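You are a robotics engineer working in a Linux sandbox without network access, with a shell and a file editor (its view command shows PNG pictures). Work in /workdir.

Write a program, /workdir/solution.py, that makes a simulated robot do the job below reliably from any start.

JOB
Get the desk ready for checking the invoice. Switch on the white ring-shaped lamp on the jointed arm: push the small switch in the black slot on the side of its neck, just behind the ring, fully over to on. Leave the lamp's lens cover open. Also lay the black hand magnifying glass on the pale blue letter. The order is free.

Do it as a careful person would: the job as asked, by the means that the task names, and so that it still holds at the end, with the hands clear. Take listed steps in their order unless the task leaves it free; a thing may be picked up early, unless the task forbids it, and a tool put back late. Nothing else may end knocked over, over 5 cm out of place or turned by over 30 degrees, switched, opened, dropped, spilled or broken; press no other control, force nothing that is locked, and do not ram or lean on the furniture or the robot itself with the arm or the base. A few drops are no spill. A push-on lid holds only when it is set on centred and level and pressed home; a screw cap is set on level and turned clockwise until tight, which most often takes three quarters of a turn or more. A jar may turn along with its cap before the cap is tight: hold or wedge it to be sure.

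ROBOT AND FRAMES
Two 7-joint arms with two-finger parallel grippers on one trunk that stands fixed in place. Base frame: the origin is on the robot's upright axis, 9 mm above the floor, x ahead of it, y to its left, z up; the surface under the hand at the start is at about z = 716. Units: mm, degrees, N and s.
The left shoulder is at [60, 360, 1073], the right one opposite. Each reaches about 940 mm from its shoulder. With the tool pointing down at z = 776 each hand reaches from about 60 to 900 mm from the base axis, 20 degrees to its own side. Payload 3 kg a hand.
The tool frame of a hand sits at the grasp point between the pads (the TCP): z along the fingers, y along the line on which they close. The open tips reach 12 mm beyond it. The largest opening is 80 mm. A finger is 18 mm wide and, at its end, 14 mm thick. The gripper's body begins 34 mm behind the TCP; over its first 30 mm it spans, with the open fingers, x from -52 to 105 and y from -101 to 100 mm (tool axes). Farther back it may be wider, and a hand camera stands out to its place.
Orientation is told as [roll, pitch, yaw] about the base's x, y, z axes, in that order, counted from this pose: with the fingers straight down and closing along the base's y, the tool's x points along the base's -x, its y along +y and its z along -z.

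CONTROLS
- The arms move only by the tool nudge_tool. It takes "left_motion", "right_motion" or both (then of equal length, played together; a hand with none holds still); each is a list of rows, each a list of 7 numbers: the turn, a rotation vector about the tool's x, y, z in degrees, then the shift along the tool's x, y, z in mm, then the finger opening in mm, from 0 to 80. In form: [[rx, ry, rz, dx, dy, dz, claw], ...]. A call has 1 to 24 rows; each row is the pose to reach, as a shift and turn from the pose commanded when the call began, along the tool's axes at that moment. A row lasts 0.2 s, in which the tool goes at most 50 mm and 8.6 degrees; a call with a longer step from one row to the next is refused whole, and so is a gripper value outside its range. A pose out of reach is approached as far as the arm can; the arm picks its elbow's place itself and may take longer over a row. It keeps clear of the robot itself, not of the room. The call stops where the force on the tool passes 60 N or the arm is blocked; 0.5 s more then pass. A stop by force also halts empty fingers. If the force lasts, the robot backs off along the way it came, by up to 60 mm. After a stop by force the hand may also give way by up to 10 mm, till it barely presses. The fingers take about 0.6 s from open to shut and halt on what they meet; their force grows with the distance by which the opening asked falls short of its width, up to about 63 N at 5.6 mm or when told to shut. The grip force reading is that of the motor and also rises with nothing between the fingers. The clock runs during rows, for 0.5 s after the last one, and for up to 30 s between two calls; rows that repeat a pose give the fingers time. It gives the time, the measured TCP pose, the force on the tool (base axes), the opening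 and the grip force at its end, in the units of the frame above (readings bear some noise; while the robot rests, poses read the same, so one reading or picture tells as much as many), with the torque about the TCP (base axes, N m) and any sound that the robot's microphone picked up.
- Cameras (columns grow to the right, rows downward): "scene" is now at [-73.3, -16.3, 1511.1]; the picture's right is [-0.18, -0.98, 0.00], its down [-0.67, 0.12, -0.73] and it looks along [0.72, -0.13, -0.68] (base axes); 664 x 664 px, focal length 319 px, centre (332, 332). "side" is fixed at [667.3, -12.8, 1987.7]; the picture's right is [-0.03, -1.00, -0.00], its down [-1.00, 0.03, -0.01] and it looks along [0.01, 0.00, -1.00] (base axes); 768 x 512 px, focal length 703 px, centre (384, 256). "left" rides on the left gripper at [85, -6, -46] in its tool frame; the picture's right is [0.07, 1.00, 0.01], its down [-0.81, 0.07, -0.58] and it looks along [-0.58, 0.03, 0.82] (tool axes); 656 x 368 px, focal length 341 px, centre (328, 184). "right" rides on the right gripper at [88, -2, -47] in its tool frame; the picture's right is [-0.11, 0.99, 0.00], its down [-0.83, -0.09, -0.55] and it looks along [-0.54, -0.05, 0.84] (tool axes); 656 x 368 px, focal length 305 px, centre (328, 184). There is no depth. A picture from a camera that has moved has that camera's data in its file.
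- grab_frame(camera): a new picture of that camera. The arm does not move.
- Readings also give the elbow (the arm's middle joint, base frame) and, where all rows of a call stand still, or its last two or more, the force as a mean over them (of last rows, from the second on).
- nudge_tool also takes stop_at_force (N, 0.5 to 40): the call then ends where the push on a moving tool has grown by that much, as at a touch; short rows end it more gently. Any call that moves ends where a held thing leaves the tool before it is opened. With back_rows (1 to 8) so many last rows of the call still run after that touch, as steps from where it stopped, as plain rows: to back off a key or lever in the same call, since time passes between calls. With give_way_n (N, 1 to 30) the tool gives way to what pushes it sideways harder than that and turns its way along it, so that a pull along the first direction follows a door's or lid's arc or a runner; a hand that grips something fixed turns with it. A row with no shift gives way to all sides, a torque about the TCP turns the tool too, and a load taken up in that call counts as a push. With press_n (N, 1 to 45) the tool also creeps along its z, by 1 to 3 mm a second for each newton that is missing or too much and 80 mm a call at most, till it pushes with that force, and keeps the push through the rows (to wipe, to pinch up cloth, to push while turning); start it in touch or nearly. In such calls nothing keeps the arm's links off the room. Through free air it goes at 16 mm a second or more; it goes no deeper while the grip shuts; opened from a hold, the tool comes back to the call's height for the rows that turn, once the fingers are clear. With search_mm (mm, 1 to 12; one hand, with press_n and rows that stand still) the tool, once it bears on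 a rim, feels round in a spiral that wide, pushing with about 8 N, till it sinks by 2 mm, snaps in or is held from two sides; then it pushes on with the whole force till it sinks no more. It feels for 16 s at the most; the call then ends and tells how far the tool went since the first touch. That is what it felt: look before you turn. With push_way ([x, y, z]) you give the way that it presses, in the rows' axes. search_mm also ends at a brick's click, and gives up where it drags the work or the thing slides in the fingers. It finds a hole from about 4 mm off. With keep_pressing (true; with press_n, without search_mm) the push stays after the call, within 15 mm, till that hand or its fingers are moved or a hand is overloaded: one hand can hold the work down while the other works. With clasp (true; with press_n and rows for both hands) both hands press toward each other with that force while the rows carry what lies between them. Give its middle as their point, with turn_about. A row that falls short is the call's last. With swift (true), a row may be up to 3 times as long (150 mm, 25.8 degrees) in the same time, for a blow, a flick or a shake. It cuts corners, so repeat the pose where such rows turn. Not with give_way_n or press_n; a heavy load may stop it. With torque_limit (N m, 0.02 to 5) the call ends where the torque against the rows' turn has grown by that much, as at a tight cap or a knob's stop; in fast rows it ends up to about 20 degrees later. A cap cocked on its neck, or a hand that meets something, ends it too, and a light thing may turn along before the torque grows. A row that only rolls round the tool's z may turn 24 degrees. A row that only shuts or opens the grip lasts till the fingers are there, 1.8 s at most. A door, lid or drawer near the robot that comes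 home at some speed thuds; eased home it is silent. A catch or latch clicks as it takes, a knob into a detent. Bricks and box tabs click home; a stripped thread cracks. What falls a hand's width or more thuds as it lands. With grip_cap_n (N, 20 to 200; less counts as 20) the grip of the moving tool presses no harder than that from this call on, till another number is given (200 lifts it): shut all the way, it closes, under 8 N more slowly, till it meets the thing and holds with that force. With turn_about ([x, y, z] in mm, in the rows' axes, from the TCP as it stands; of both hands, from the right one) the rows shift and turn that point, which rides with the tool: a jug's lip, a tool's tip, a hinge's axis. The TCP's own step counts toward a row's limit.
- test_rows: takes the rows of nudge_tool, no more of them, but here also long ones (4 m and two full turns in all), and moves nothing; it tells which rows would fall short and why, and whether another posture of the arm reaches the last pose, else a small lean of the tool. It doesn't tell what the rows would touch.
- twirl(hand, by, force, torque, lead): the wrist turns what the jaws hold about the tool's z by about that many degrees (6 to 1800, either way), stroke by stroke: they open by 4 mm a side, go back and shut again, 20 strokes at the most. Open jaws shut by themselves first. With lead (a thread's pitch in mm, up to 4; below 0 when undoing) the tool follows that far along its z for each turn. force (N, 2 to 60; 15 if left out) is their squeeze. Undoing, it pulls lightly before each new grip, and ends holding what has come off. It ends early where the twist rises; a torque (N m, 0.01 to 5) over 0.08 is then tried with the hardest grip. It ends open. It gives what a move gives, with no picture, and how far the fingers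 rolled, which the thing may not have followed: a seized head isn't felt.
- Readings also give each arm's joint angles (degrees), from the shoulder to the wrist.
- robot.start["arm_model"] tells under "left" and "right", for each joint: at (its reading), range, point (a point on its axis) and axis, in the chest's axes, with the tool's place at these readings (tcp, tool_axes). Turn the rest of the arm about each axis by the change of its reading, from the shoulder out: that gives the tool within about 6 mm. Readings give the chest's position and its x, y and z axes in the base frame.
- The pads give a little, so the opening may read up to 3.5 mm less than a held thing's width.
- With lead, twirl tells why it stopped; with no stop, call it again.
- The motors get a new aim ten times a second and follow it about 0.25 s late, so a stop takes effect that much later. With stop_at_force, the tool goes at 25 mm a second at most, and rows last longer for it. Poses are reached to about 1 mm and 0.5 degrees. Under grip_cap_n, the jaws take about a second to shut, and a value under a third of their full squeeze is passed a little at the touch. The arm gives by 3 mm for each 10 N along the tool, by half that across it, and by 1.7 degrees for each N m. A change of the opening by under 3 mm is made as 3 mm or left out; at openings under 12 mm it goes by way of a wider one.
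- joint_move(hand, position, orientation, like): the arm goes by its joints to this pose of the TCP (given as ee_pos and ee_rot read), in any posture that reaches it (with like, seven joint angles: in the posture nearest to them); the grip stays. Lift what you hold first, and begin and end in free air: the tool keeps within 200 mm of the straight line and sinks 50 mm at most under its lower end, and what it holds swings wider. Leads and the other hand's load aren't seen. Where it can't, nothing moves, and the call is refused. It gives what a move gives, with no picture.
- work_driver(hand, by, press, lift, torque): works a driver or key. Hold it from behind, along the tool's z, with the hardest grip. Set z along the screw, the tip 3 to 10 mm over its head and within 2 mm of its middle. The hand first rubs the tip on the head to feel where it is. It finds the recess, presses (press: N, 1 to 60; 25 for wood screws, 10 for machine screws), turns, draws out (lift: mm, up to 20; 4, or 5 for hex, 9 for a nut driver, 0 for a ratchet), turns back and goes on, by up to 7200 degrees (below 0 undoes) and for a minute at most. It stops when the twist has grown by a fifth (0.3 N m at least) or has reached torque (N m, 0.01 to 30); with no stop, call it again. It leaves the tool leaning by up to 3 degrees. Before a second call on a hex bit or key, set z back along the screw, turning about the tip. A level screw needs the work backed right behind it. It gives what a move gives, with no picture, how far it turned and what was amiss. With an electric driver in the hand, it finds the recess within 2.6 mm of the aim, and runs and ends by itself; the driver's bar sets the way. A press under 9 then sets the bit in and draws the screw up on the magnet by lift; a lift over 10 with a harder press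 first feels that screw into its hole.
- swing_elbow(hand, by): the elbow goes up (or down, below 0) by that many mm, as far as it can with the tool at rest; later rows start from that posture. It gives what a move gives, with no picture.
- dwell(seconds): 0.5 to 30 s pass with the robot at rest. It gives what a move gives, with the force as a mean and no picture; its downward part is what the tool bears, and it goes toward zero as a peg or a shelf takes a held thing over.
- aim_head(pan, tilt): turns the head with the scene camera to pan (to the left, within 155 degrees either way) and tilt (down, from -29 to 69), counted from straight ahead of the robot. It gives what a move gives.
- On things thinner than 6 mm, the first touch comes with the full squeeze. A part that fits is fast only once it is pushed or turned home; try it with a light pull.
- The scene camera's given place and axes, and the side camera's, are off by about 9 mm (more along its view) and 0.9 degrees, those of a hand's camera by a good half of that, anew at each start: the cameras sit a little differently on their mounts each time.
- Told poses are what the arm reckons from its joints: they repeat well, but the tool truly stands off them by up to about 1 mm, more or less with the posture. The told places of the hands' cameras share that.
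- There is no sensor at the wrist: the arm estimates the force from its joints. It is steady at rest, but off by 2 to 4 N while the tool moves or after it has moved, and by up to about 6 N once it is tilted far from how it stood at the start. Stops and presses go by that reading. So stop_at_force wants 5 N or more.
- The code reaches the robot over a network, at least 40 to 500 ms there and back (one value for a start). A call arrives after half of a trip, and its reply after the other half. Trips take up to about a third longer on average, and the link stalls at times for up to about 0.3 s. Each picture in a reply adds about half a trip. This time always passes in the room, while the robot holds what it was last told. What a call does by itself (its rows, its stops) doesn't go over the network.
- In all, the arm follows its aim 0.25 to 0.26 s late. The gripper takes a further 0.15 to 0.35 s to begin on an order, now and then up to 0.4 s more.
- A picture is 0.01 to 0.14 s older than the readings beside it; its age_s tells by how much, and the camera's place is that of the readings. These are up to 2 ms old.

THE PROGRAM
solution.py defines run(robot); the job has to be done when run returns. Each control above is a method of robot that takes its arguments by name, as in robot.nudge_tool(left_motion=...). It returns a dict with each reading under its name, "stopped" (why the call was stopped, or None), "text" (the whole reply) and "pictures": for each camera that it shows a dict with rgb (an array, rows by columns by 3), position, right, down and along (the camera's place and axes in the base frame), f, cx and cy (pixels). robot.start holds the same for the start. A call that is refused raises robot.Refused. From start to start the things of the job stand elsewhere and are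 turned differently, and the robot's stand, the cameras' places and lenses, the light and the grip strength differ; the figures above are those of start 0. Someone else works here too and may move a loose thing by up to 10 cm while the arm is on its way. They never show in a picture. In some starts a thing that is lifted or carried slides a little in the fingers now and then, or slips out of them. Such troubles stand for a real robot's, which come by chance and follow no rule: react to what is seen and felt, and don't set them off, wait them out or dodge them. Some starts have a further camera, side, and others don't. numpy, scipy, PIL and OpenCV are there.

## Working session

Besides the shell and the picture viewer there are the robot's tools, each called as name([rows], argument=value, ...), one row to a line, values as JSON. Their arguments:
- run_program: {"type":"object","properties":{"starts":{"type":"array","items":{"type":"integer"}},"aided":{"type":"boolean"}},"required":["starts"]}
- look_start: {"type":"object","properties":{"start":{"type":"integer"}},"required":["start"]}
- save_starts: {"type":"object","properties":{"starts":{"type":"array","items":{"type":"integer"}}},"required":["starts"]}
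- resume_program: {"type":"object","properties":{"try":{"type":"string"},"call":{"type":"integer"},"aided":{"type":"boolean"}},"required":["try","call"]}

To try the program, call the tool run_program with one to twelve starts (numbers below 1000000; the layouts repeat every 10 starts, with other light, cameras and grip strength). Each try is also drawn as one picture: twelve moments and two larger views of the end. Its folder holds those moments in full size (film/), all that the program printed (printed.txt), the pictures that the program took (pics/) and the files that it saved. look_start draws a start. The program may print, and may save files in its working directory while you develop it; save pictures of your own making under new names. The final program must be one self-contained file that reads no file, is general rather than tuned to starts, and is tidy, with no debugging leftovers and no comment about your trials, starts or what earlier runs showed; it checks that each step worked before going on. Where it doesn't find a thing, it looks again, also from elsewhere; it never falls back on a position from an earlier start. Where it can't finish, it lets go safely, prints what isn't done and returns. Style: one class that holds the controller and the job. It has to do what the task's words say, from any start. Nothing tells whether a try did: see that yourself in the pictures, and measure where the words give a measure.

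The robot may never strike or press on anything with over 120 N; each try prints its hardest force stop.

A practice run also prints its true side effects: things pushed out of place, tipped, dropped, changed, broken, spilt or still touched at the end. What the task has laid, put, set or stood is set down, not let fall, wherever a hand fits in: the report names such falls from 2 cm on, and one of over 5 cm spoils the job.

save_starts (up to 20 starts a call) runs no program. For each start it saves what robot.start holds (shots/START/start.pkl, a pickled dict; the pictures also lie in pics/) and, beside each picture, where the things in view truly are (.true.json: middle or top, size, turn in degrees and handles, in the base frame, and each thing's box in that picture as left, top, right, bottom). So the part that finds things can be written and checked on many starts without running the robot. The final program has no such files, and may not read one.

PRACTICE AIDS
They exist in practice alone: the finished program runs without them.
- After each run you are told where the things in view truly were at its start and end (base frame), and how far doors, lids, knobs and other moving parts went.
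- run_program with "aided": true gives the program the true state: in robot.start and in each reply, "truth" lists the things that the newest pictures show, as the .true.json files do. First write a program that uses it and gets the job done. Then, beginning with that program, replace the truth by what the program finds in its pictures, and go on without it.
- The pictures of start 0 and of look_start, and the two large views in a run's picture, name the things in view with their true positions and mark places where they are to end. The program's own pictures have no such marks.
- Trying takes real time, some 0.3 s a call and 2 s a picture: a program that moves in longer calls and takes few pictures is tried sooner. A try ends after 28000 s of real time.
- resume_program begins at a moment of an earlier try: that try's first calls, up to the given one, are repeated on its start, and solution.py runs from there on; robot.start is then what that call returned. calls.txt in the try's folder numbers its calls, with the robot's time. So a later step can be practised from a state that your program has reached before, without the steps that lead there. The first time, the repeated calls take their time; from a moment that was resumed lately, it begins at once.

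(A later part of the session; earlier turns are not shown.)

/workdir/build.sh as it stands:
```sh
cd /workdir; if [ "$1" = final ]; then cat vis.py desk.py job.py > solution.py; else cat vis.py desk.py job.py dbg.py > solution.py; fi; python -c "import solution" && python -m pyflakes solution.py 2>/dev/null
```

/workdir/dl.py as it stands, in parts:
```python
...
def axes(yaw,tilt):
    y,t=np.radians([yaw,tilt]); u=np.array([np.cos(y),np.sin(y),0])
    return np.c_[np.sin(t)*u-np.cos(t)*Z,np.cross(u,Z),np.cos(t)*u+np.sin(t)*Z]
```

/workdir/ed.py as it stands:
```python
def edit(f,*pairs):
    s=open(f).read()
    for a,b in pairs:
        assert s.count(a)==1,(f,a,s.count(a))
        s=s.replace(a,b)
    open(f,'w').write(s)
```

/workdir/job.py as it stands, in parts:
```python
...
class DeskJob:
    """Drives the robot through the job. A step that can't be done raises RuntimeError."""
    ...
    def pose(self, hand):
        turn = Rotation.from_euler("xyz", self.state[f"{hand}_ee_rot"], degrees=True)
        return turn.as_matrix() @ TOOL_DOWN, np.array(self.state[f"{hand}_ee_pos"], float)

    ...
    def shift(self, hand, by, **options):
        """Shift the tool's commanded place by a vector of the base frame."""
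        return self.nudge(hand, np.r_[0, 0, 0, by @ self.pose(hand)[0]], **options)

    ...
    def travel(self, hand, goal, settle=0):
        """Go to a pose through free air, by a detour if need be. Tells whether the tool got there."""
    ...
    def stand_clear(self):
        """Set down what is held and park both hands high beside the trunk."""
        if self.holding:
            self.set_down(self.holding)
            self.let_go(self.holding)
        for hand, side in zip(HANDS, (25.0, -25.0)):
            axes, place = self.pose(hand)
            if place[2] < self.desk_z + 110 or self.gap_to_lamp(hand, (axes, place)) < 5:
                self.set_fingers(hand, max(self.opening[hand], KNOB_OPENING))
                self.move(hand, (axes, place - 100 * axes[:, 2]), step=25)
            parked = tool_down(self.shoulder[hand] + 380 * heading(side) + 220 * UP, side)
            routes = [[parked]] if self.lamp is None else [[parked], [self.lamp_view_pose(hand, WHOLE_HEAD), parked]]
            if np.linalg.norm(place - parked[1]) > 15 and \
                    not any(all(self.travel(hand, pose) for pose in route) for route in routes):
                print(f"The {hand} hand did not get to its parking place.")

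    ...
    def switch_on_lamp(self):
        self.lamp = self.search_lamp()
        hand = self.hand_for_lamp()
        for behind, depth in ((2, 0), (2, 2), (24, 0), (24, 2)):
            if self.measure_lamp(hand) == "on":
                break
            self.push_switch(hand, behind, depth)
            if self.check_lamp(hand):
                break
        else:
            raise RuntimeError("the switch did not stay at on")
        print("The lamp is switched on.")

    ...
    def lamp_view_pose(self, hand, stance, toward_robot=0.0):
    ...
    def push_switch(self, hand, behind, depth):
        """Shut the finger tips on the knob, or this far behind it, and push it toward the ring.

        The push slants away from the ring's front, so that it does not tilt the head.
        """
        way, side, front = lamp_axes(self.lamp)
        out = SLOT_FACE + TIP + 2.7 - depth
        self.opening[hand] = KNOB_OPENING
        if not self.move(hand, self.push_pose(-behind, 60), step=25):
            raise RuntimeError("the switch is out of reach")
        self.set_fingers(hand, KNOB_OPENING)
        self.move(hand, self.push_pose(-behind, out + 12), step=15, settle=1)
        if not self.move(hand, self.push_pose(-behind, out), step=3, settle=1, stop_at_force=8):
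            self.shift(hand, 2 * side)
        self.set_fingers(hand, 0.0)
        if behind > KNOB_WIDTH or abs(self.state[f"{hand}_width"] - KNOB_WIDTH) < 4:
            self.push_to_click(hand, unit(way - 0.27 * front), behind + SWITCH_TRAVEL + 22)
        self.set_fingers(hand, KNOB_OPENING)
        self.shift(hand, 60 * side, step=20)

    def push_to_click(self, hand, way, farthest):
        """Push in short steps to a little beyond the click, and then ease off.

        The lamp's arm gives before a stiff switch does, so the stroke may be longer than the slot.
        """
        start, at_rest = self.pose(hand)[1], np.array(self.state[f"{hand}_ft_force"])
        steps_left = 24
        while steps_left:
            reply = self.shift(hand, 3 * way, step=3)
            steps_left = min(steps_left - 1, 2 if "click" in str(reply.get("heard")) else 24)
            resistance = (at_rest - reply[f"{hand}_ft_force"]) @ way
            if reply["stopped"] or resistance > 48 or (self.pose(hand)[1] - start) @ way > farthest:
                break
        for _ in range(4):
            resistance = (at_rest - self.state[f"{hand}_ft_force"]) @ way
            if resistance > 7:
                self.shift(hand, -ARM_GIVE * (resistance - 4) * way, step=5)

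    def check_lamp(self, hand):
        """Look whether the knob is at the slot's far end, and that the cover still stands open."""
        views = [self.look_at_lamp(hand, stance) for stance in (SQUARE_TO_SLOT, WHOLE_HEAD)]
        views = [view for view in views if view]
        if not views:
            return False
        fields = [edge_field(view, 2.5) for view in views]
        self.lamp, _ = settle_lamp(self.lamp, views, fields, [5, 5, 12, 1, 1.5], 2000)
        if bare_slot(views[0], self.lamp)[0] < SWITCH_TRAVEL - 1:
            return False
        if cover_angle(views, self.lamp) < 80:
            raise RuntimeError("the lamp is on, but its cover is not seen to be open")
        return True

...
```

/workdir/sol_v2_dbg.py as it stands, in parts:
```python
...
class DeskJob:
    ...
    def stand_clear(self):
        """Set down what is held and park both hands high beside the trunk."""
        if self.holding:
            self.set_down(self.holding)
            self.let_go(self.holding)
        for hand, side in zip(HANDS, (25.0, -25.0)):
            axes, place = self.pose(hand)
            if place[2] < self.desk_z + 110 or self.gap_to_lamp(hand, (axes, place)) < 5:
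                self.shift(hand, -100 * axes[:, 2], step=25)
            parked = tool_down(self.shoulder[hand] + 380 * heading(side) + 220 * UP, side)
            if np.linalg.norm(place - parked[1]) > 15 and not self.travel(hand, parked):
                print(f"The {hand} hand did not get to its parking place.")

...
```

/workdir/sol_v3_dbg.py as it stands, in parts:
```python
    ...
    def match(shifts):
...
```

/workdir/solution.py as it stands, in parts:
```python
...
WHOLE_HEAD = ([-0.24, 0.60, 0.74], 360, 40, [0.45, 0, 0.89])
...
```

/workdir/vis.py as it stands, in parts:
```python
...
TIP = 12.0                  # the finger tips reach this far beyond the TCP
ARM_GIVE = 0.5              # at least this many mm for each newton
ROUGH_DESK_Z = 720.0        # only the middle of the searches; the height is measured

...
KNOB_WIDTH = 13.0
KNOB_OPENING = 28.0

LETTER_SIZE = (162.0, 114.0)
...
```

```bash
cd /workdir && python ts.py 015_start24; cat > pq.py <<'EOF'
import sys,re,numpy as np
from dl import axes
for r in sys.argv[1:]:
    on=False
    for l in open(f'runs/{r}/trace.txt'):
        m=re.match(r'refine_lamp -> \{lamp=(\[.*?\])',l)
        if m: L=eval(m[1]); A=axes(L[3],L[4]); on=True; o=[]; F0=None; print(r,L)
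        if on and l.startswith('  nudge'):
            p,_,F=[np.array(eval(x)) for x in re.findall(r'\[.*?\]',l)[:3]]; q=(p-L[:3])@A
            if q[1]<20: F0=F if F0 is None else F0
            if F0 is not None: f=(F0-F)@A; o.append(f"{q[0]:.0f},{q[1]:.0f},{q[2]:.0f}:{f[0]:.0f},{f[1]:.0f},{f[2]:.0f}w"+re.search(r' w(\d+)',l)[1]+('*' if 'click' in l else '')+('!' if 'stopped' in l else ''))
        if l.startswith('push_switch'): on=False; print('  ',' '.join(o))
EOF
python pq.py 015_start24 014_start24; grep -A9 -B2 "^pick_up" runs/015_start24/trace.txt | sed 's/ q\[.*\]//' | cut -c1-150
```

```text
015_start24 L0.80 fit1.00/0.62 bare(0,14.75) bare(0,15) check:F fit1.00/0.60 bare(0,14.75) bare(0,14.75) check:F fit1.00/0.60 bare(0,14.75) bare(15.75,0) cove104 check:T g S1.19/0.89/0.78 g1.00 S1.38/1.15/0.47 surf733 g1.00 g0.82 g S1.37/1.16/0.48 S1.26/0.24/0.23 S1.46/1.30/0.41 |fL| g0.99 g1.00 |mG| |pT| glass:T lowe741.50 glass:T pick_:T lowe747 g0.91 g0.96 S1.04/0.30/0.22 S1.04/0.84/0.49 g0.91 g0.96 g0.92 g0.89 S1.04/0.30/0.22 S1.04/0.84/0.49 S1.07/0.58/0.44 S0.98/0.62/0.42 |rL| g0.85 g0.92 |mG| |pT| glass:T lowe746.10 glass:T pick_:T STOP[ in row 3 (right hand): the held thing left the tool; the commanded po] g0.93 g0.95 S1.02/0.31 S1.02/0.85/0.48 g0.93 g0.95 g0.92 g0.91 S1.02/0.31 S1.02/0.85/0.48 S1.07/0.57/0.44 S1.00/0.63/0.45 |rL| g0.90 g0.93 |mG| |pT| glass:T lowe741.90 glass:T pick_:T lowe746.20 g0.95 g0.99 S0.77/0.32/0.23 S0.85/0.84/0.21 g0.95 g0.99 g0.93 g0.94 S0.77/0.32/0.23 S0.85/0.84/0.21 S0.85/0.56/0.31 S0.77/0.64/0.21 |rL|
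015_start24 [737.2, -492.2, 1089.2, 174.0, 27.0]
   
015_start24 [737.1, -492.0, 1089.1, 173.9, 27.0]
   
015_start24 [737.3, -492.1, 1089.0, 174.0, 27.1]
   -24,12,0:0,0,0w27 -24,12,-0:-1,0,1w0 -21,12,-2:-1,-0,-0w0 -18,12,-2:-1,0,-1w0 -15,12,-3:1,0,0w0 -15,11,-3:5,0,-2w0 -12,12,-3:6,0,-2w0 -9,12,-4:6,0,-1w0 -6,12,-4:5,0,-2w0 -4,12,-5:6,-0,-3w0 -1,11,-6:6,1,-3w0 -0,12,-6:10,0,-6w0 0,12,-6:15,1,-5w0 0,12,-6:18,1,-7w0 5,11,-6:16,2,-10w0 14,12,-10:7,-0,-2w0* 14,12,-10:13,1,-3w0 14,12,-10:19,-0,-4w0 14,12,-10:4,1,-1w0 14,12,-11:4,0,1w27 15,72,-11:1,2,1w28
014_start24 [737.7, -492.8, 1089.1, 174.0, 26.9]
   -2,11,-0:0,0,0w28 -2,11,0:-1,-0,-1w13 -2,11,0:-1,-0,-1w13 -1,12,0:5,0,0w13 1,12,-1:5,-0,-1w13 3,11,-1:6,1,-2w13 6,12,-1:6,1,-2w13 9,12,-2:6,0,-3w13 11,12,-3:7,-1,-5w13 12,12,-3:10,-1,-6w13 13,12,-3:17,-0,-6w13 13,12,-3:20,-1,-7w13 19,12,-3:16,1,-10w13 27,12,-3:4,0,-17w13* 27,12,-3:9,0,-19w13 27,12,-3:16,-0,-17w13 27,12,-3:-1,-0,-18w13 27,12,-3:-1,1,-2w28 28,72,-7:-1,2,0w28
  nudge_tool 135.2 right [189.7, -796.8, 743.8] [0.1, -0.2, -139.0] F[-1.5, -0.7, -2.2] w22.1  
  nudge_tool 136.0 right [189.7, -796.8, 743.8] [0.1, -0.2, -139.0] F[-1.6, -0.8, -2.2] w22.1  
pick_up -> True
  nudge_tool 137.0 right [189.4, -797.2, 777.3] [-0.3, 0.4, -138.6] F[-0.1, -0.2, -2.9] w22.1  
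  nudge_tool 139.2 right [219.8, -640.4, 777.0] [0.1, -0.3, -129.3] F[-0.6, 1.1, -3.9] w22.1  
  nudge_tool 141.3 right [372.8, -688.3, 777.2] [0.2, 0.2, -89.9] F[-2.4, -0.2, -2.4] w22.1  
  nudge_tool 145.0 right [372.5, -688.4, 747.0] [0.2, 0.1, -90.0] F[-1.0, -1.0, -0.6] w22.1  stopped in row 16 (right hand): the force on the tool cha
lower_to_touch -> 747.00
  nudge_tool 145.8 right [372.6, -688.3, 747.9] [0.2, 0.1, -89.9] F[-0.4, -0.6, -2.4] w22.1  
  nudge_tool 147.0 right [372.7, -688.3, 748.0] [0.2, 0.1, -89.9] F[-0.9, -0.4, -0.8] w50.2  
  nudge_tool 148.6 right [372.5, -687.4, 867.7] [0.2, 0.1, -89.9] F[-0.4, -0.3, -0.6] w50.2  
  test every row is in reach
--
  nudge_tool 174.5 right [373.0, -690.9, 747.8] [0.1, -0.1, -90.1] F[1.3, -1.0, -0.4] w21.8  
  nudge_tool 175.3 right [373.0, -690.9, 747.8] [0.1, -0.1, -90.1] F[1.2, -1.1, -0.3] w21.8  
pick_up -> True
  nudge_tool 176.4 right [372.8, -690.0, 792.7] [0.1, -0.2, -90.0] F[-0.1, -0.9, -1.0] w0.0  stopped in row 3 (right hand): the held thing left the to
  nudge_tool 177.2 right [372.8, -690.1, 792.5] [0.1, -0.1, -90.0] F[-0.2, -1.0, -1.2] w0.0  
  nudge_tool 178.6 right [372.8, -690.1, 792.5] [0.1, -0.2, -90.0] F[-0.1, -0.9, -1.2] w50.5  
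  nudge_tool 180.2 right [372.9, -689.8, 912.7] [0.1, -0.2, -90.0] F[-1.9, -0.4, -2.2] w50.5  
  test every row is in reach
  nudge_tool 182.2 right [271.9, -730.2, 930.9] [0.1, -0.1, -50.4] F[-1.0, -0.8, -2.8] w79.9  
  grab right #35
  test every row is in reach
  nudge_tool 184.0 right [372.8, -645.7, 930.3] [0.1, 0.0, -50.4] F[-1.6, 0.0, -1.0] w79.9  
--
  nudge_tool 203.7 right [372.8, -687.6, 744.0] [0.2, 0.0, -90.1] F[-0.4, -1.2, -0.8] w23.1  
  nudge_tool 204.4 right [372.8, -687.6, 744.0] [0.2, 0.1, -90.1] F[-0.3, -1.1, -0.7] w23.1  
pick_up -> True
  nudge_tool 205.4 right [370.7, -686.8, 787.6] [0.1, 0.1, -90.1] F[-0.2, -0.8, -3.4] w23.1  
  nudge_tool 206.4 right [401.4, -693.5, 788.7] [0.0, -0.3, -89.5] F[-0.7, 0.7, -3.4] w23.1  
  nudge_tool 207.3 right [398.5, -722.4, 787.1] [-0.1, 0.0, -90.4] F[-2.4, 0.4, -2.0] w23.1  
  nudge_tool 211.7 right [398.4, -722.5, 746.2] [0.0, -0.3, -90.4] F[-0.9, -1.7, -0.3] w23.1  stopped in row 19 (right hand): the force on the tool ch
lower_to_touch -> 746.20
  nudge_tool 212.5 right [398.3, -722.3, 746.7] [-0.1, 0.0, -90.4] F[-1.2, -1.2, -2.0] w23.1  
  nudge_tool 213.5 right [398.2, -722.5, 746.9] [-0.1, 0.0, -90.4] F[-1.2, -1.3, -0.8] w50.2  
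  nudge_tool 215.0 right [397.8, -722.7, 867.3] [-0.1, 0.0, -90.4] F[-2.4, 0.6, -0.1] w50.2  
  test every row is in reach
```

```bash
cd /workdir && python - <<'EOF'
from ed import edit
s=open('job.py').read()
a=s.index('    def push_to_click(self'); b=s.index('    def check_lamp(self')
new='''    def push_to_click(self, hand, way, farthest):
        """Push in short steps to a little beyond the click, and then take the load off.

        The lamp's arm gives before a stiff switch does, so the stroke may be longer than the slot.
        """
        aim = start = self.pose(hand)[1]
        at_rest, steps_left = np.array(self.state[f"{hand}_ft_force"]), 24
        while steps_left:
            reply = self.shift(hand, 3 * way)
            place = self.pose(hand)[1]
            aim = place if reply["stopped"] else aim + 3 * way
            steps_left = 2 if "click" in str(reply.get("heard")) and steps_left > 2 else steps_left - 1
            resistance = (at_rest - reply[f"{hand}_ft_force"]) @ way
            if reply["stopped"] or resistance > 48 or (place - start) @ way > farthest:
                break
        self.shift(hand, place - aim + 1.5 * way, step=5)

'''
open('job.py','w').write(s[:a]+new+s[b:])
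edit('vis.py',('KNOB_OPENING = 28.0\n','KNOB_OPENING = 44.0         # wide, as a finger that rubs on the knob swivels the lamp\n'),
 ('ARM_GIVE = 0.5              # at least this many mm for each newton\n',''))
EOF
cat > ex9.py <<'EOF'


_push = DeskJob.push_switch
def push_switch(self, hand, behind, depth):
    _push(self, hand, 24 if hand == 'right' or self.lamp[1] < 100 else behind, depth)
    raise RuntimeError('injected')
DeskJob.push_switch = push_switch
DeskJob.lay_glass = lambda self: None
EOF
cat vis.py desk.py job.py ex9.py dbg.py > solution.py; python -c "import solution"
```

```text
(no output)
```

run_program(starts=[10,24,28,23], aided=true)

```text
start 10: the program ran to its end; ended at 54 s after 50 calls; force stops 0; side effects: none; picture: runs/016_start10/film.png
truly, at the start (base frame, mm): magnifier lamp switch middle [833.0, 175.0, 1076.0], slid to 0.0 (shut 0.0, open 14.0); magnifying glass middle [503.0, -453.0, 725.0], turned 75.0 degrees; blue letter middle [764.0, -176.0, 719.0], turned -2.0 degrees; magnifier lamp lens cover middle [762.0, 85.0, 1067.0], turned to 104.6 degrees (shut 0.0, open 110.0); magnifier lamp head middle [807.0, 117.0, 965.0], turned to 10.0 degrees (shut -80.0, open 40.0); magnifier lamp upper arm middle [974.0, 235.0, 1163.0], turned to -15.0 degrees (shut -15.0, open 85.0)
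truly, at the end (base frame, mm): magnifier lamp switch middle [825.0, 167.0, 1048.0], slid to 14.0 (shut 0.0, open 14.0); magnifying glass middle [503.0, -453.0, 725.0], turned 75.0 degrees; blue letter middle [767.0, -173.0, 719.0], turned 0.0 degrees; magnifier lamp lens cover middle [759.0, 81.0, 1050.0], turned to 104.3 degrees (shut 0.0, open 110.0); magnifier lamp head middle [806.0, 114.0, 949.0], turned to 9.5 degrees (shut -80.0, open 40.0); magnifier lamp upper arm middle [969.0, 230.0, 1152.0], turned to -14.9 degrees (shut -15.0, open 85.0); letter scale pan middle [772.0, 167.0, 823.0], slid to 52.0 (shut -2.0, open 52.0); letter scale middle [775.0, 167.0, 755.0], turned -92.0 degrees; brown packet middle [941.0, 120.0, 726.0], turned -90.0 degrees; computer mouse middle [656.0, 422.0, 736.0], turned -42.0 degrees; radio power switch middle [1122.0, 331.0, 862.0], slid to 0.0 (shut 0.0, open 14.0); mouse mat middle [641.0, 413.0, 718.0], turned -60.0 degrees; cream letter middle [755.0, -16.0, 718.0], turned -88.0 degrees; radio volume dial middle [1159.0, 260.0, 864.0], turned to 0.0 degrees (shut 0.0, open 240.0); desk pad middle [879.0, -27.0, 715.0], turned -92.0 degrees; radio tuning dial middle [1182.0, 199.0, 864.0], turned to 35.0 degrees (shut 0.0, open 280.0)
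truly, parts that move: magnifier lamp switch slides from 0 (shut) to 14 (open) mm: 0 at the start, 0 to 14 on the way, 14 at the end; magnifier lamp lens cover turns from 0 (shut) to 110 (open) degrees: 104.6 at the start, 104.3 to 104.6 on the way, 104.3 at the end; magnifier lamp head turns from -80 (shut) to 40 (open) degrees: 10 at the start, 9.5 to 10 on the way, 9.5 at the end; magnifier lamp upper arm turns from -15 (shut) to 85 (open) degrees: -15 at the start, -15 to -14.9 on the way, -14.9 at the end; letter scale pan slides from -2 (shut) to 52 (open) mm: 35.7 at the start, 35.7 to 52 on the way, 52 at the end; radio power switch slides from 0 (shut) to 14 (open) mm: 0 at the start, 0 to 0 on the way, 0 at the end; radio volume dial turns from 0 (shut) to 240 (open) degrees: 0 at the start, 0 to 0 on the way, 0 at the end; radio tuning dial turns from 0 (shut) to 280 (open) degrees: 35 at the start, 35 to 35 on the way, 35 at the end
Not done: switching on the lamp with its cover left open (injected).
The left hand did not get to its parking place.
The left hand did not get to its parking place.

start 24: the program ran to its end; ended at 52 s after 46 calls; force stops 0; side effects: none; picture: runs/016_start24/film.png
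truly, at the start (base frame, mm): magnifier lamp switch middle [738.0, -492.0, 1089.0], slid to 0.0 (shut 0.0, open 14.0); magnifying glass middle [167.0, -816.0, 738.0], turned -139.0 degrees; blue letter middle [394.0, -767.0, 732.0], turned -36.0 degrees; magnifier lamp lens cover middle [627.0, -513.0, 1083.0], turned to 107.0 degrees (shut 0.0, open 110.0)
truly, at the end (base frame, mm): magnifier lamp switch middle [727.0, -491.0, 1062.0], slid to 14.0 (shut 0.0, open 14.0); magnifying glass middle [167.0, -816.0, 738.0], turned -139.0 degrees; blue letter middle [396.0, -766.0, 732.0], turned -35.0 degrees; magnifier lamp lens cover middle [622.0, -513.0, 1066.0], turned to 106.8 degrees (shut 0.0, open 110.0); small cabinet door middle [540.0, 817.0, 1079.0], turned to 10.3 degrees (shut 0.0, open 95.0); magnifier lamp head middle [678.0, -519.0, 963.0], turned to 9.4 degrees (shut -80.0, open 40.0)
truly, parts that move: magnifier lamp switch slides from 0 (shut) to 14 (open) mm: 0 at the start, 0 to 14 on the way, 14 at the end; magnifier lamp lens cover turns from 0 (shut) to 110 (open) degrees: 107 at the start, 106.8 to 107 on the way, 106.8 at the end; small cabinet door turns from 0 (shut) to 95 (open) degrees: 10.3 at the start, 10.3 to 10.3 on the way, 10.3 at the end; magnifier lamp head turns from -80 (shut) to 40 (open) degrees: 10 at the start, 9.4 to 10 on the way, 9.4 at the end; magnifier lamp upper arm turns from -15 (shut) to 85 (open) degrees: -15 at the start, -15 to -14.9 on the way, -15 at the end; letter scale pan slides from -2 (shut) to 52 (open) mm: 35.9 at the start, 35.9 to 52 on the way, 52 at the end; radio power switch slides from 0 (shut) to 14 (open) mm: 0 at the start, 0 to 0 on the way, 0 at the end; radio volume dial turns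 from 0 (shut) to 240 (open) degrees: 0 at the start, 0 to 0 on the way, 0 at the end
Not done: switching on the lamp with its cover left open (injected).

start 28: the program ran to its end; ended at 59 s after 52 calls; force stops 0; side effects: none; picture: runs/016_start28/film.png
truly, at the start (base frame, mm): magnifier lamp switch middle [900.0, 68.0, 1082.0], slid to 0.0 (shut 0.0, open 14.0); magnifying glass middle [579.0, -380.0, 731.0], turned -148.0 degrees; blue letter middle [806.0, -308.0, 725.0], turned -94.0 degrees; magnifier lamp lens cover middle [826.0, -20.0, 1073.0], turned to 104.4 degrees (shut 0.0, open 110.0); magnifier lamp head middle [873.0, 11.0, 971.0], turned to 10.0 degrees (shut -80.0, open 40.0)
truly, at the end (base frame, mm): magnifier lamp switch middle [891.0, 61.0, 1053.0], slid to 14.0 (shut 0.0, open 14.0); magnifying glass middle [579.0, -380.0, 731.0], turned -148.0 degrees; blue letter middle [810.0, -306.0, 725.0], turned -92.0 degrees; magnifier lamp lens cover middle [822.0, -24.0, 1056.0], turned to 104.1 degrees (shut 0.0, open 110.0); magnifier lamp head middle [870.0, 8.0, 954.0], turned to 9.1 degrees (shut -80.0, open 40.0); magnifier lamp upper arm middle [1038.0, 119.0, 1157.0], turned to -14.9 degrees (shut -15.0, open 85.0); letter scale pan middle [842.0, 56.0, 829.0], slid to 52.0 (shut -2.0, open 52.0); letter scale middle [845.0, 55.0, 761.0], turned -94.0 degrees; brown packet middle [1004.0, 4.0, 732.0], turned -92.0 degrees; radio power switch middle [1195.0, 214.0, 867.0], slid to 0.0 (shut 0.0, open 14.0); computer mouse middle [732.0, 321.0, 744.0], turned -44.0 degrees; mouse mat middle [717.0, 312.0, 723.0], turned -62.0 degrees; radio volume dial middle [1230.0, 141.0, 870.0], turned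 to 0.0 degrees (shut 0.0, open 240.0); cream letter middle [821.0, -121.0, 724.0], turned -90.0 degrees; radio tuning dial middle [1250.0, 80.0, 870.0], turned to 35.0 degrees (shut 0.0, open 280.0); desk pad middle [939.0, -136.0, 721.0], turned -94.0 degrees
truly, parts that move: magnifier lamp switch slides from 0 (shut) to 14 (open) mm: 0 at the start, 0 to 14 on the way, 14 at the end; magnifier lamp lens cover turns from 0 (shut) to 110 (open) degrees: 104.4 at the start, 104.1 to 104.4 on the way, 104.1 at the end; magnifier lamp head turns from -80 (shut) to 40 (open) degrees: 10 at the start, 9.1 to 10 on the way, 9.1 at the end; magnifier lamp upper arm turns from -15 (shut) to 85 (open) degrees: -15 at the start, -15 to -14.9 on the way, -14.9 at the end; letter scale pan slides from -2 (shut) to 52 (open) mm: 35.4 at the start, 35.4 to 52 on the way, 52 at the end; radio power switch slides from 0 (shut) to 14 (open) mm: 0 at the start, 0 to 0 on the way, 0 at the end; radio volume dial turns from 0 (shut) to 240 (open) degrees: 0 at the start, 0 to 0 on the way, 0 at the end; magnifier lamp lower arm turns from -5 (shut) to 60 (open) degrees: 55 at the start, 55 to 56.6 on the way, 56.6 at the end
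Not done: switching on the lamp with its cover left open (injected).
The left hand did not get to its parking place.
The left hand did not get to its parking place.

start 23: the program ran to its end; ended at 50 s after 40 calls; force stops 0; side effects: none; picture: runs/016_start23/film.png
truly, at the start (base frame, mm): magnifier lamp switch middle [815.0, 272.0, 1089.0], slid to 0.0 (shut 0.0, open 14.0); magnifying glass middle [565.0, 26.0, 738.0], turned -82.0 degrees; blue letter middle [780.0, -110.0, 732.0], turned -89.0 degrees; magnifier lamp lens cover middle [751.0, 171.0, 1074.0], turned to 98.2 degrees (shut 0.0, open 110.0); magnifier lamp upper arm middle [948.0, 347.0, 1175.0], turned to -15.0 degrees (shut -15.0, open 85.0); magnifier lamp head middle [797.0, 212.0, 978.0], turned to 10.0 degrees (shut -80.0, open 40.0)
truly, at the end (base frame, mm): magnifier lamp switch middle [811.0, 266.0, 1072.0], slid to 14.0 (shut 0.0, open 14.0); magnifying glass middle [565.0, 26.0, 738.0], turned -82.0 degrees; blue letter middle [782.0, -109.0, 732.0], turned -88.0 degrees
truly, parts that move: magnifier lamp switch slides from 0 (shut) to 14 (open) mm: 0 at the start, 0 to 14 on the way, 14 at the end; magnifier lamp lens cover turns from 0 (shut) to 110 (open) degrees: 98.2 at the start, 98.1 to 98.2 on the way, 98.1 at the end; magnifier lamp upper arm turns from -15 (shut) to 85 (open) degrees: -15 at the start, -15 to -14.9 on the way, -14.9 at the end; magnifier lamp head turns from -80 (shut) to 40 (open) degrees: 10 at the start, 10 to 10 on the way, 10 at the end; letter scale pan slides from -2 (shut) to 52 (open) mm: 35.4 at the start, 35.4 to 39.9 on the way, 39.9 at the end; radio power switch slides from 0 (shut) to 14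 (open) mm: 0 at the start, 0 to 0 on the way, 0 at the end; radio volume dial turns from 0 (shut) to 240 (open) degrees: 0 at the start, 0 to 0 on the way, 0 at the end; radio tuning dial turns from 0 (shut) to 280 (open) degrees: 35 at the start, 35 to 35 on the way, 35 at the end
Not done: switching on the lamp with its cover left open (injected).
```

```bash
cd /workdir && python pq.py 016_start{10,24,28,23}
```

```text
016_start10 [833.1, 174.0, 1075.4, -144.6, 26.8]
016_start24 [737.3, -492.3, 1089.1, 174.0, 27.0]
016_start28 [900.6, 67.0, 1082.7, -146.4, 27.4]
016_start23 [815.7, 270.9, 1089.3, -138.3, 27.1]
```

```bash
cd /workdir; sed -i "s/if l.startswith('push_switch'): on=False/if on and (l.startswith('push_switch') or l.startswith('  test')): on=False/" pq.py; python pq.py 016_start{10,23} | cut -c1-900; tail -n 13 runs/016_start10/trace.txt | head -8 | cut -c1-220; echo; grep -A7 "^push_switch" runs/012_start10/trace.txt | cut -c1-170;  grep -A3 "^check_lamp" runs/012_start10/trace.txt | cut -c1-170
```

```text
016_start10 [833.1, 174.0, 1075.4, -144.6, 26.8]
   -2,11,-1:0,0,0w44 -2,11,-0:-1,1,-1w12 -1,11,-0:-1,1,-1w12 -1,11,-0:2,1,-2w12 1,11,-1:5,0,-5w12 3,11,-1:3,2,-4w12 6,11,-2:6,2,-6w12 8,11,-2:7,2,-4w12 10,11,-2:7,2,-6w12 13,10,-3:9,2,-7w12 13,11,-3:14,4,-7w12 13,11,-3:17,3,-7w12 13,11,-3:21,2,-10w12 18,11,-3:19,1,-9w12 20,11,-3:20,-1,-11w12 28,10,-3:10,-0,-14w12* 28,10,-3:16,0,-13w12 28,10,-3:20,-0,-16w12 28,10,-3:1,2,-1w12 29,10,-4:-1,3,-1w44 29,70,-3:-1,1,-1w44
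016_start23 [815.7, 270.9, 1089.3, -138.3, 27.1]
   -2,12,0:0,0,0w44 -2,12,-0:-1,1,0w12 -2,12,-0:-1,1,0w12 -1,12,-0:2,1,-1w12 2,12,-0:3,-0,-3w12 5,12,-0:3,-1,-5w12 9,11,-0:-1,-2,-6w12 12,11,-0:-1,1,-8w12* 13,11,-0:3,1,-10w12 16,10,-1:5,0,-10w12 16,10,-1:3,2,-2w12 17,10,-2:-0,2,-0w43 17,69,-1:-2,1,0w43
  nudge_tool 46.5 left [819.5, 176.2, 1049.3] [91.7, 63.6, -143.4] F[-5.4, -2.8, 23.4] w12.9 q[12, 34, -8, 96, 121, 64, 71]  
  nudge_tool 47.4 left [819.5, 176.2, 1049.2] [91.8, 63.6, -143.3] F[-6.1, -2.6, 28.2] w12.9 q[12, 34, -8, 96, 121, 64, 71]  
  nudge_tool 48.9 left [819.5, 176.1, 1049.3] [91.8, 63.5, -143.3] F[-1.2, -1.7, 5.0] w12.9 q[11, 34, -8, 96, 121, 64, 71]  
  nudge_tool 50.3 left [819.6, 176.4, 1047.9] [90.6, 63.1, -144.1] F[-0.8, -2.8, 2.6] w44.0 q[11, 34, -8, 96, 121, 63, 71]  
  nudge_tool 51.8 left [784.5, 224.9, 1048.3] [90.7, 63.0, -144.0] F[-2.0, -1.1, 2.6] w44.0 q[8, 28, -9, 106, 118, 68, 69]  
  test left hand would fall short: row 1, 2 (row 1: joint 6 at its end (1 is at the shoulder); short by 122.0 mm and 57.0 degrees; another posture of the arm reaches the last pose)
  test left hand would fall short: row 1, 2 (row 1: joint 5, 6 at its end (1 is at the shoulder); short by 220.0 mm and 59.0 degrees; another posture of the arm reaches the last pose)
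  test left hand would fall short: row 1, 2 (row 1: joint 5, 6 at its end (1 is at the shoulder); short by 54.0 mm and 59.0 degrees; another posture of the arm reaches the last pose)

push_switch -> None
  test every row is in reach
  nudge_tool 55.6 left [739.6, 230.5, 1050.7] [179.6, 70.0, -27.4] F[1.4, -1.3, 2.2] w80.1 q[11, 22, -5, 125, 160, 79, 13]  
  grab left #5
  test every row is in reach
  nudge_tool 60.5 left [633.4, 252.2, 1238.4] [-46.3, 3.2, 31.3] F[-0.3, -1.3, 2.7] w80.1 q[11, -10, -9, 116, 46, 57, 14]  
  grab left #6
bare_slot -> (15.00,0.00)
check_lamp -> True
  test every row is in reach
  nudge_tool 64.1 left [405.0, 521.5, 1293.2] [-0.2, 0.0, 24.7] F[0.2, 0.6, -1.7] w80.1 q[-3, -31, -15, 115, -8, 95, 8]  
  grab scene #7
```

```bash
cd /workdir && python - <<'EOF'
from ed import edit
edit('job.py',
 ('''            routes = [[parked]] if self.lamp is None else [[parked], [self.lamp_view_pose(hand, WHOLE_HEAD), parked]]
            if np.linalg.norm(place - parked[1]) > 15 and \\
                    not any(all(self.travel(hand, pose) for pose in route) for route in routes):
''','''            if np.linalg.norm(place - parked[1]) > 15 and not self.travel(hand, parked):
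'''),
 ('''            raise RuntimeError("the switch is out of reach")
''','''            return
'''),
 ('the switch did not stay at on','the switch could not be pushed to on'))
EOF
sh build.sh final; python - <<'EOF'
import ast,re
s=open('/workdir/solution.py').read(); t=ast.parse(s)
names=[n.name for n in ast.walk(t) if isinstance(n,ast.FunctionDef)]+[x.id for n in t.body if isinstance(n,ast.Assign) for tt in n.targets for x in ast.walk(tt) if isinstance(x,ast.Name)]
print('unused:',[n for n in names if len(re.findall(r'\b'+n+r'\b',s))<2])
print('long:',[(i+1,len(l)) for i,l in enumerate(s.split('\n')) if len(l)>118], len(s.split('\n')))
print([l.strip() for l in s.split('\n') if '#' in l and '-----' not in l])
print([l.strip() for l in s.split('\n') if re.search(r'print\(|open\(|truth',l)])
EOF
sed -n '/def switch_on_lamp/,/def search_lamp/p;/def push_switch/,/the magnifying glass$/p' solution.py
```

```text
unused: ['__init__']
long: [] 1189
['TIP = 12.0                  # the finger tips reach this far beyond the TCP', 'ROUGH_DESK_Z = 720.0        # only the middle of the searches; the height is measured', '# The lamp head is measured from its switch knob at "off": along the slot toward', "# the ring, out of the neck's side, and out of the ring's front.", 'KNOB_OPENING = 44.0         # wide, as a finger that rubs on the knob swivels the lamp', "GRASP_OFFSET = 30.0         # from the magnifier's middle toward the end of its handle", "# Where the hand's camera looks at the switch from, in the lamp head's axes: the way to the", '# camera, its distance, how far along the slot it aims, and where the top of the picture points.', "# Balls (x, y, z, radius) in the tool's axes that enclose fingers, gripper, camera and wrist.", 'self.glass_place = self.ahead       # where to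 look for the magnifier first']
['print(f"Not done: {name} ({trouble}).")', 'print(f"The {hand} hand did not get to its parking place.")', 'print("The lamp is switched on.")', 'print("The magnifying glass lies on the blue letter.")']
    def switch_on_lamp(self):
        self.lamp = self.search_lamp()
        hand = self.hand_for_lamp()
        for behind, depth in ((2, 0), (2, 2), (24, 0), (24, 2)):
            if self.measure_lamp(hand) == "on":
                break
            self.push_switch(hand, behind, depth)
            if self.check_lamp(hand):
                break
        else:
            raise RuntimeError("the switch could not be pushed to on")
        print("The lamp is switched on.")

    def search_lamp(self):
    def push_switch(self, hand, behind, depth):
        """Shut the finger tips on the knob, or this far behind it, and push it toward the ring.

        The push slants away from the ring's front, so that it does not tilt the head.
        """
        way, side, front = lamp_axes(self.lamp)
        out = SLOT_FACE + TIP + 2.7 - depth
        self.opening[hand] = KNOB_OPENING
        if not self.move(hand, self.push_pose(-behind, 60), step=25):
            return
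        self.set_fingers(hand, KNOB_OPENING)
        self.move(hand, self.push_pose(-behind, out + 12), step=15, settle=1)
        if not self.move(hand, self.push_pose(-behind, out), step=3, settle=1, stop_at_force=8):
            self.shift(hand, 2 * side)
        self.set_fingers(hand, 0.0)
        if behind > KNOB_WIDTH or abs(self.state[f"{hand}_width"] - KNOB_WIDTH) < 4:
            self.push_to_click(hand, unit(way - 0.27 * front), behind + SWITCH_TRAVEL + 22)
        self.set_fingers(hand, KNOB_OPENING)
        self.shift(hand, 60 * side, step=20)

    def push_to_click(self, hand, way, farthest):
        """Push in short steps to a little beyond the click, and then take the load off.

        The lamp's arm gives before a stiff switch does, so the stroke may be longer than the slot.
        """
        aim = start = self.pose(hand)[1]
        at_rest, steps_left = np.array(self.state[f"{hand}_ft_force"]), 24
        while steps_left:
            reply = self.shift(hand, 3 * way)
            place = self.pose(hand)[1]
            aim = place if reply["stopped"] else aim + 3 * way
            steps_left = 2 if "click" in str(reply.get("heard")) and steps_left > 2 else steps_left - 1
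            resistance = (at_rest - reply[f"{hand}_ft_force"]) @ way
            if reply["stopped"] or resistance > 48 or (place - start) @ way > farthest:
                break
        self.shift(hand, place - aim + 1.5 * way, step=5)

    def check_lamp(self, hand):
        """Look whether the knob is at the slot's far end, and that the cover still stands open."""
        views = [self.look_at_lamp(hand, stance) for stance in (SQUARE_TO_SLOT, WHOLE_HEAD)]
        views = [view for view in views if view]
        if not views:
            return False
        fields = [edge_field(view, 2.5) for view in views]
        self.lamp, _ = settle_lamp(self.lamp, views, fields, [5, 5, 12, 1, 1.5], 2000)
        if bare_slot(views[0], self.lamp)[0] < SWITCH_TRAVEL - 1:
            return False
        if cover_angle(views, self.lamp) < 80:
            raise RuntimeError("the lamp is on, but its cover is not seen to be open")
        return True

    # ------------------------------------------------------------ the magnifying glass
```

```bash
cd /workdir && cp solution.py sol_final_1.py
```

```text
(no output)
```

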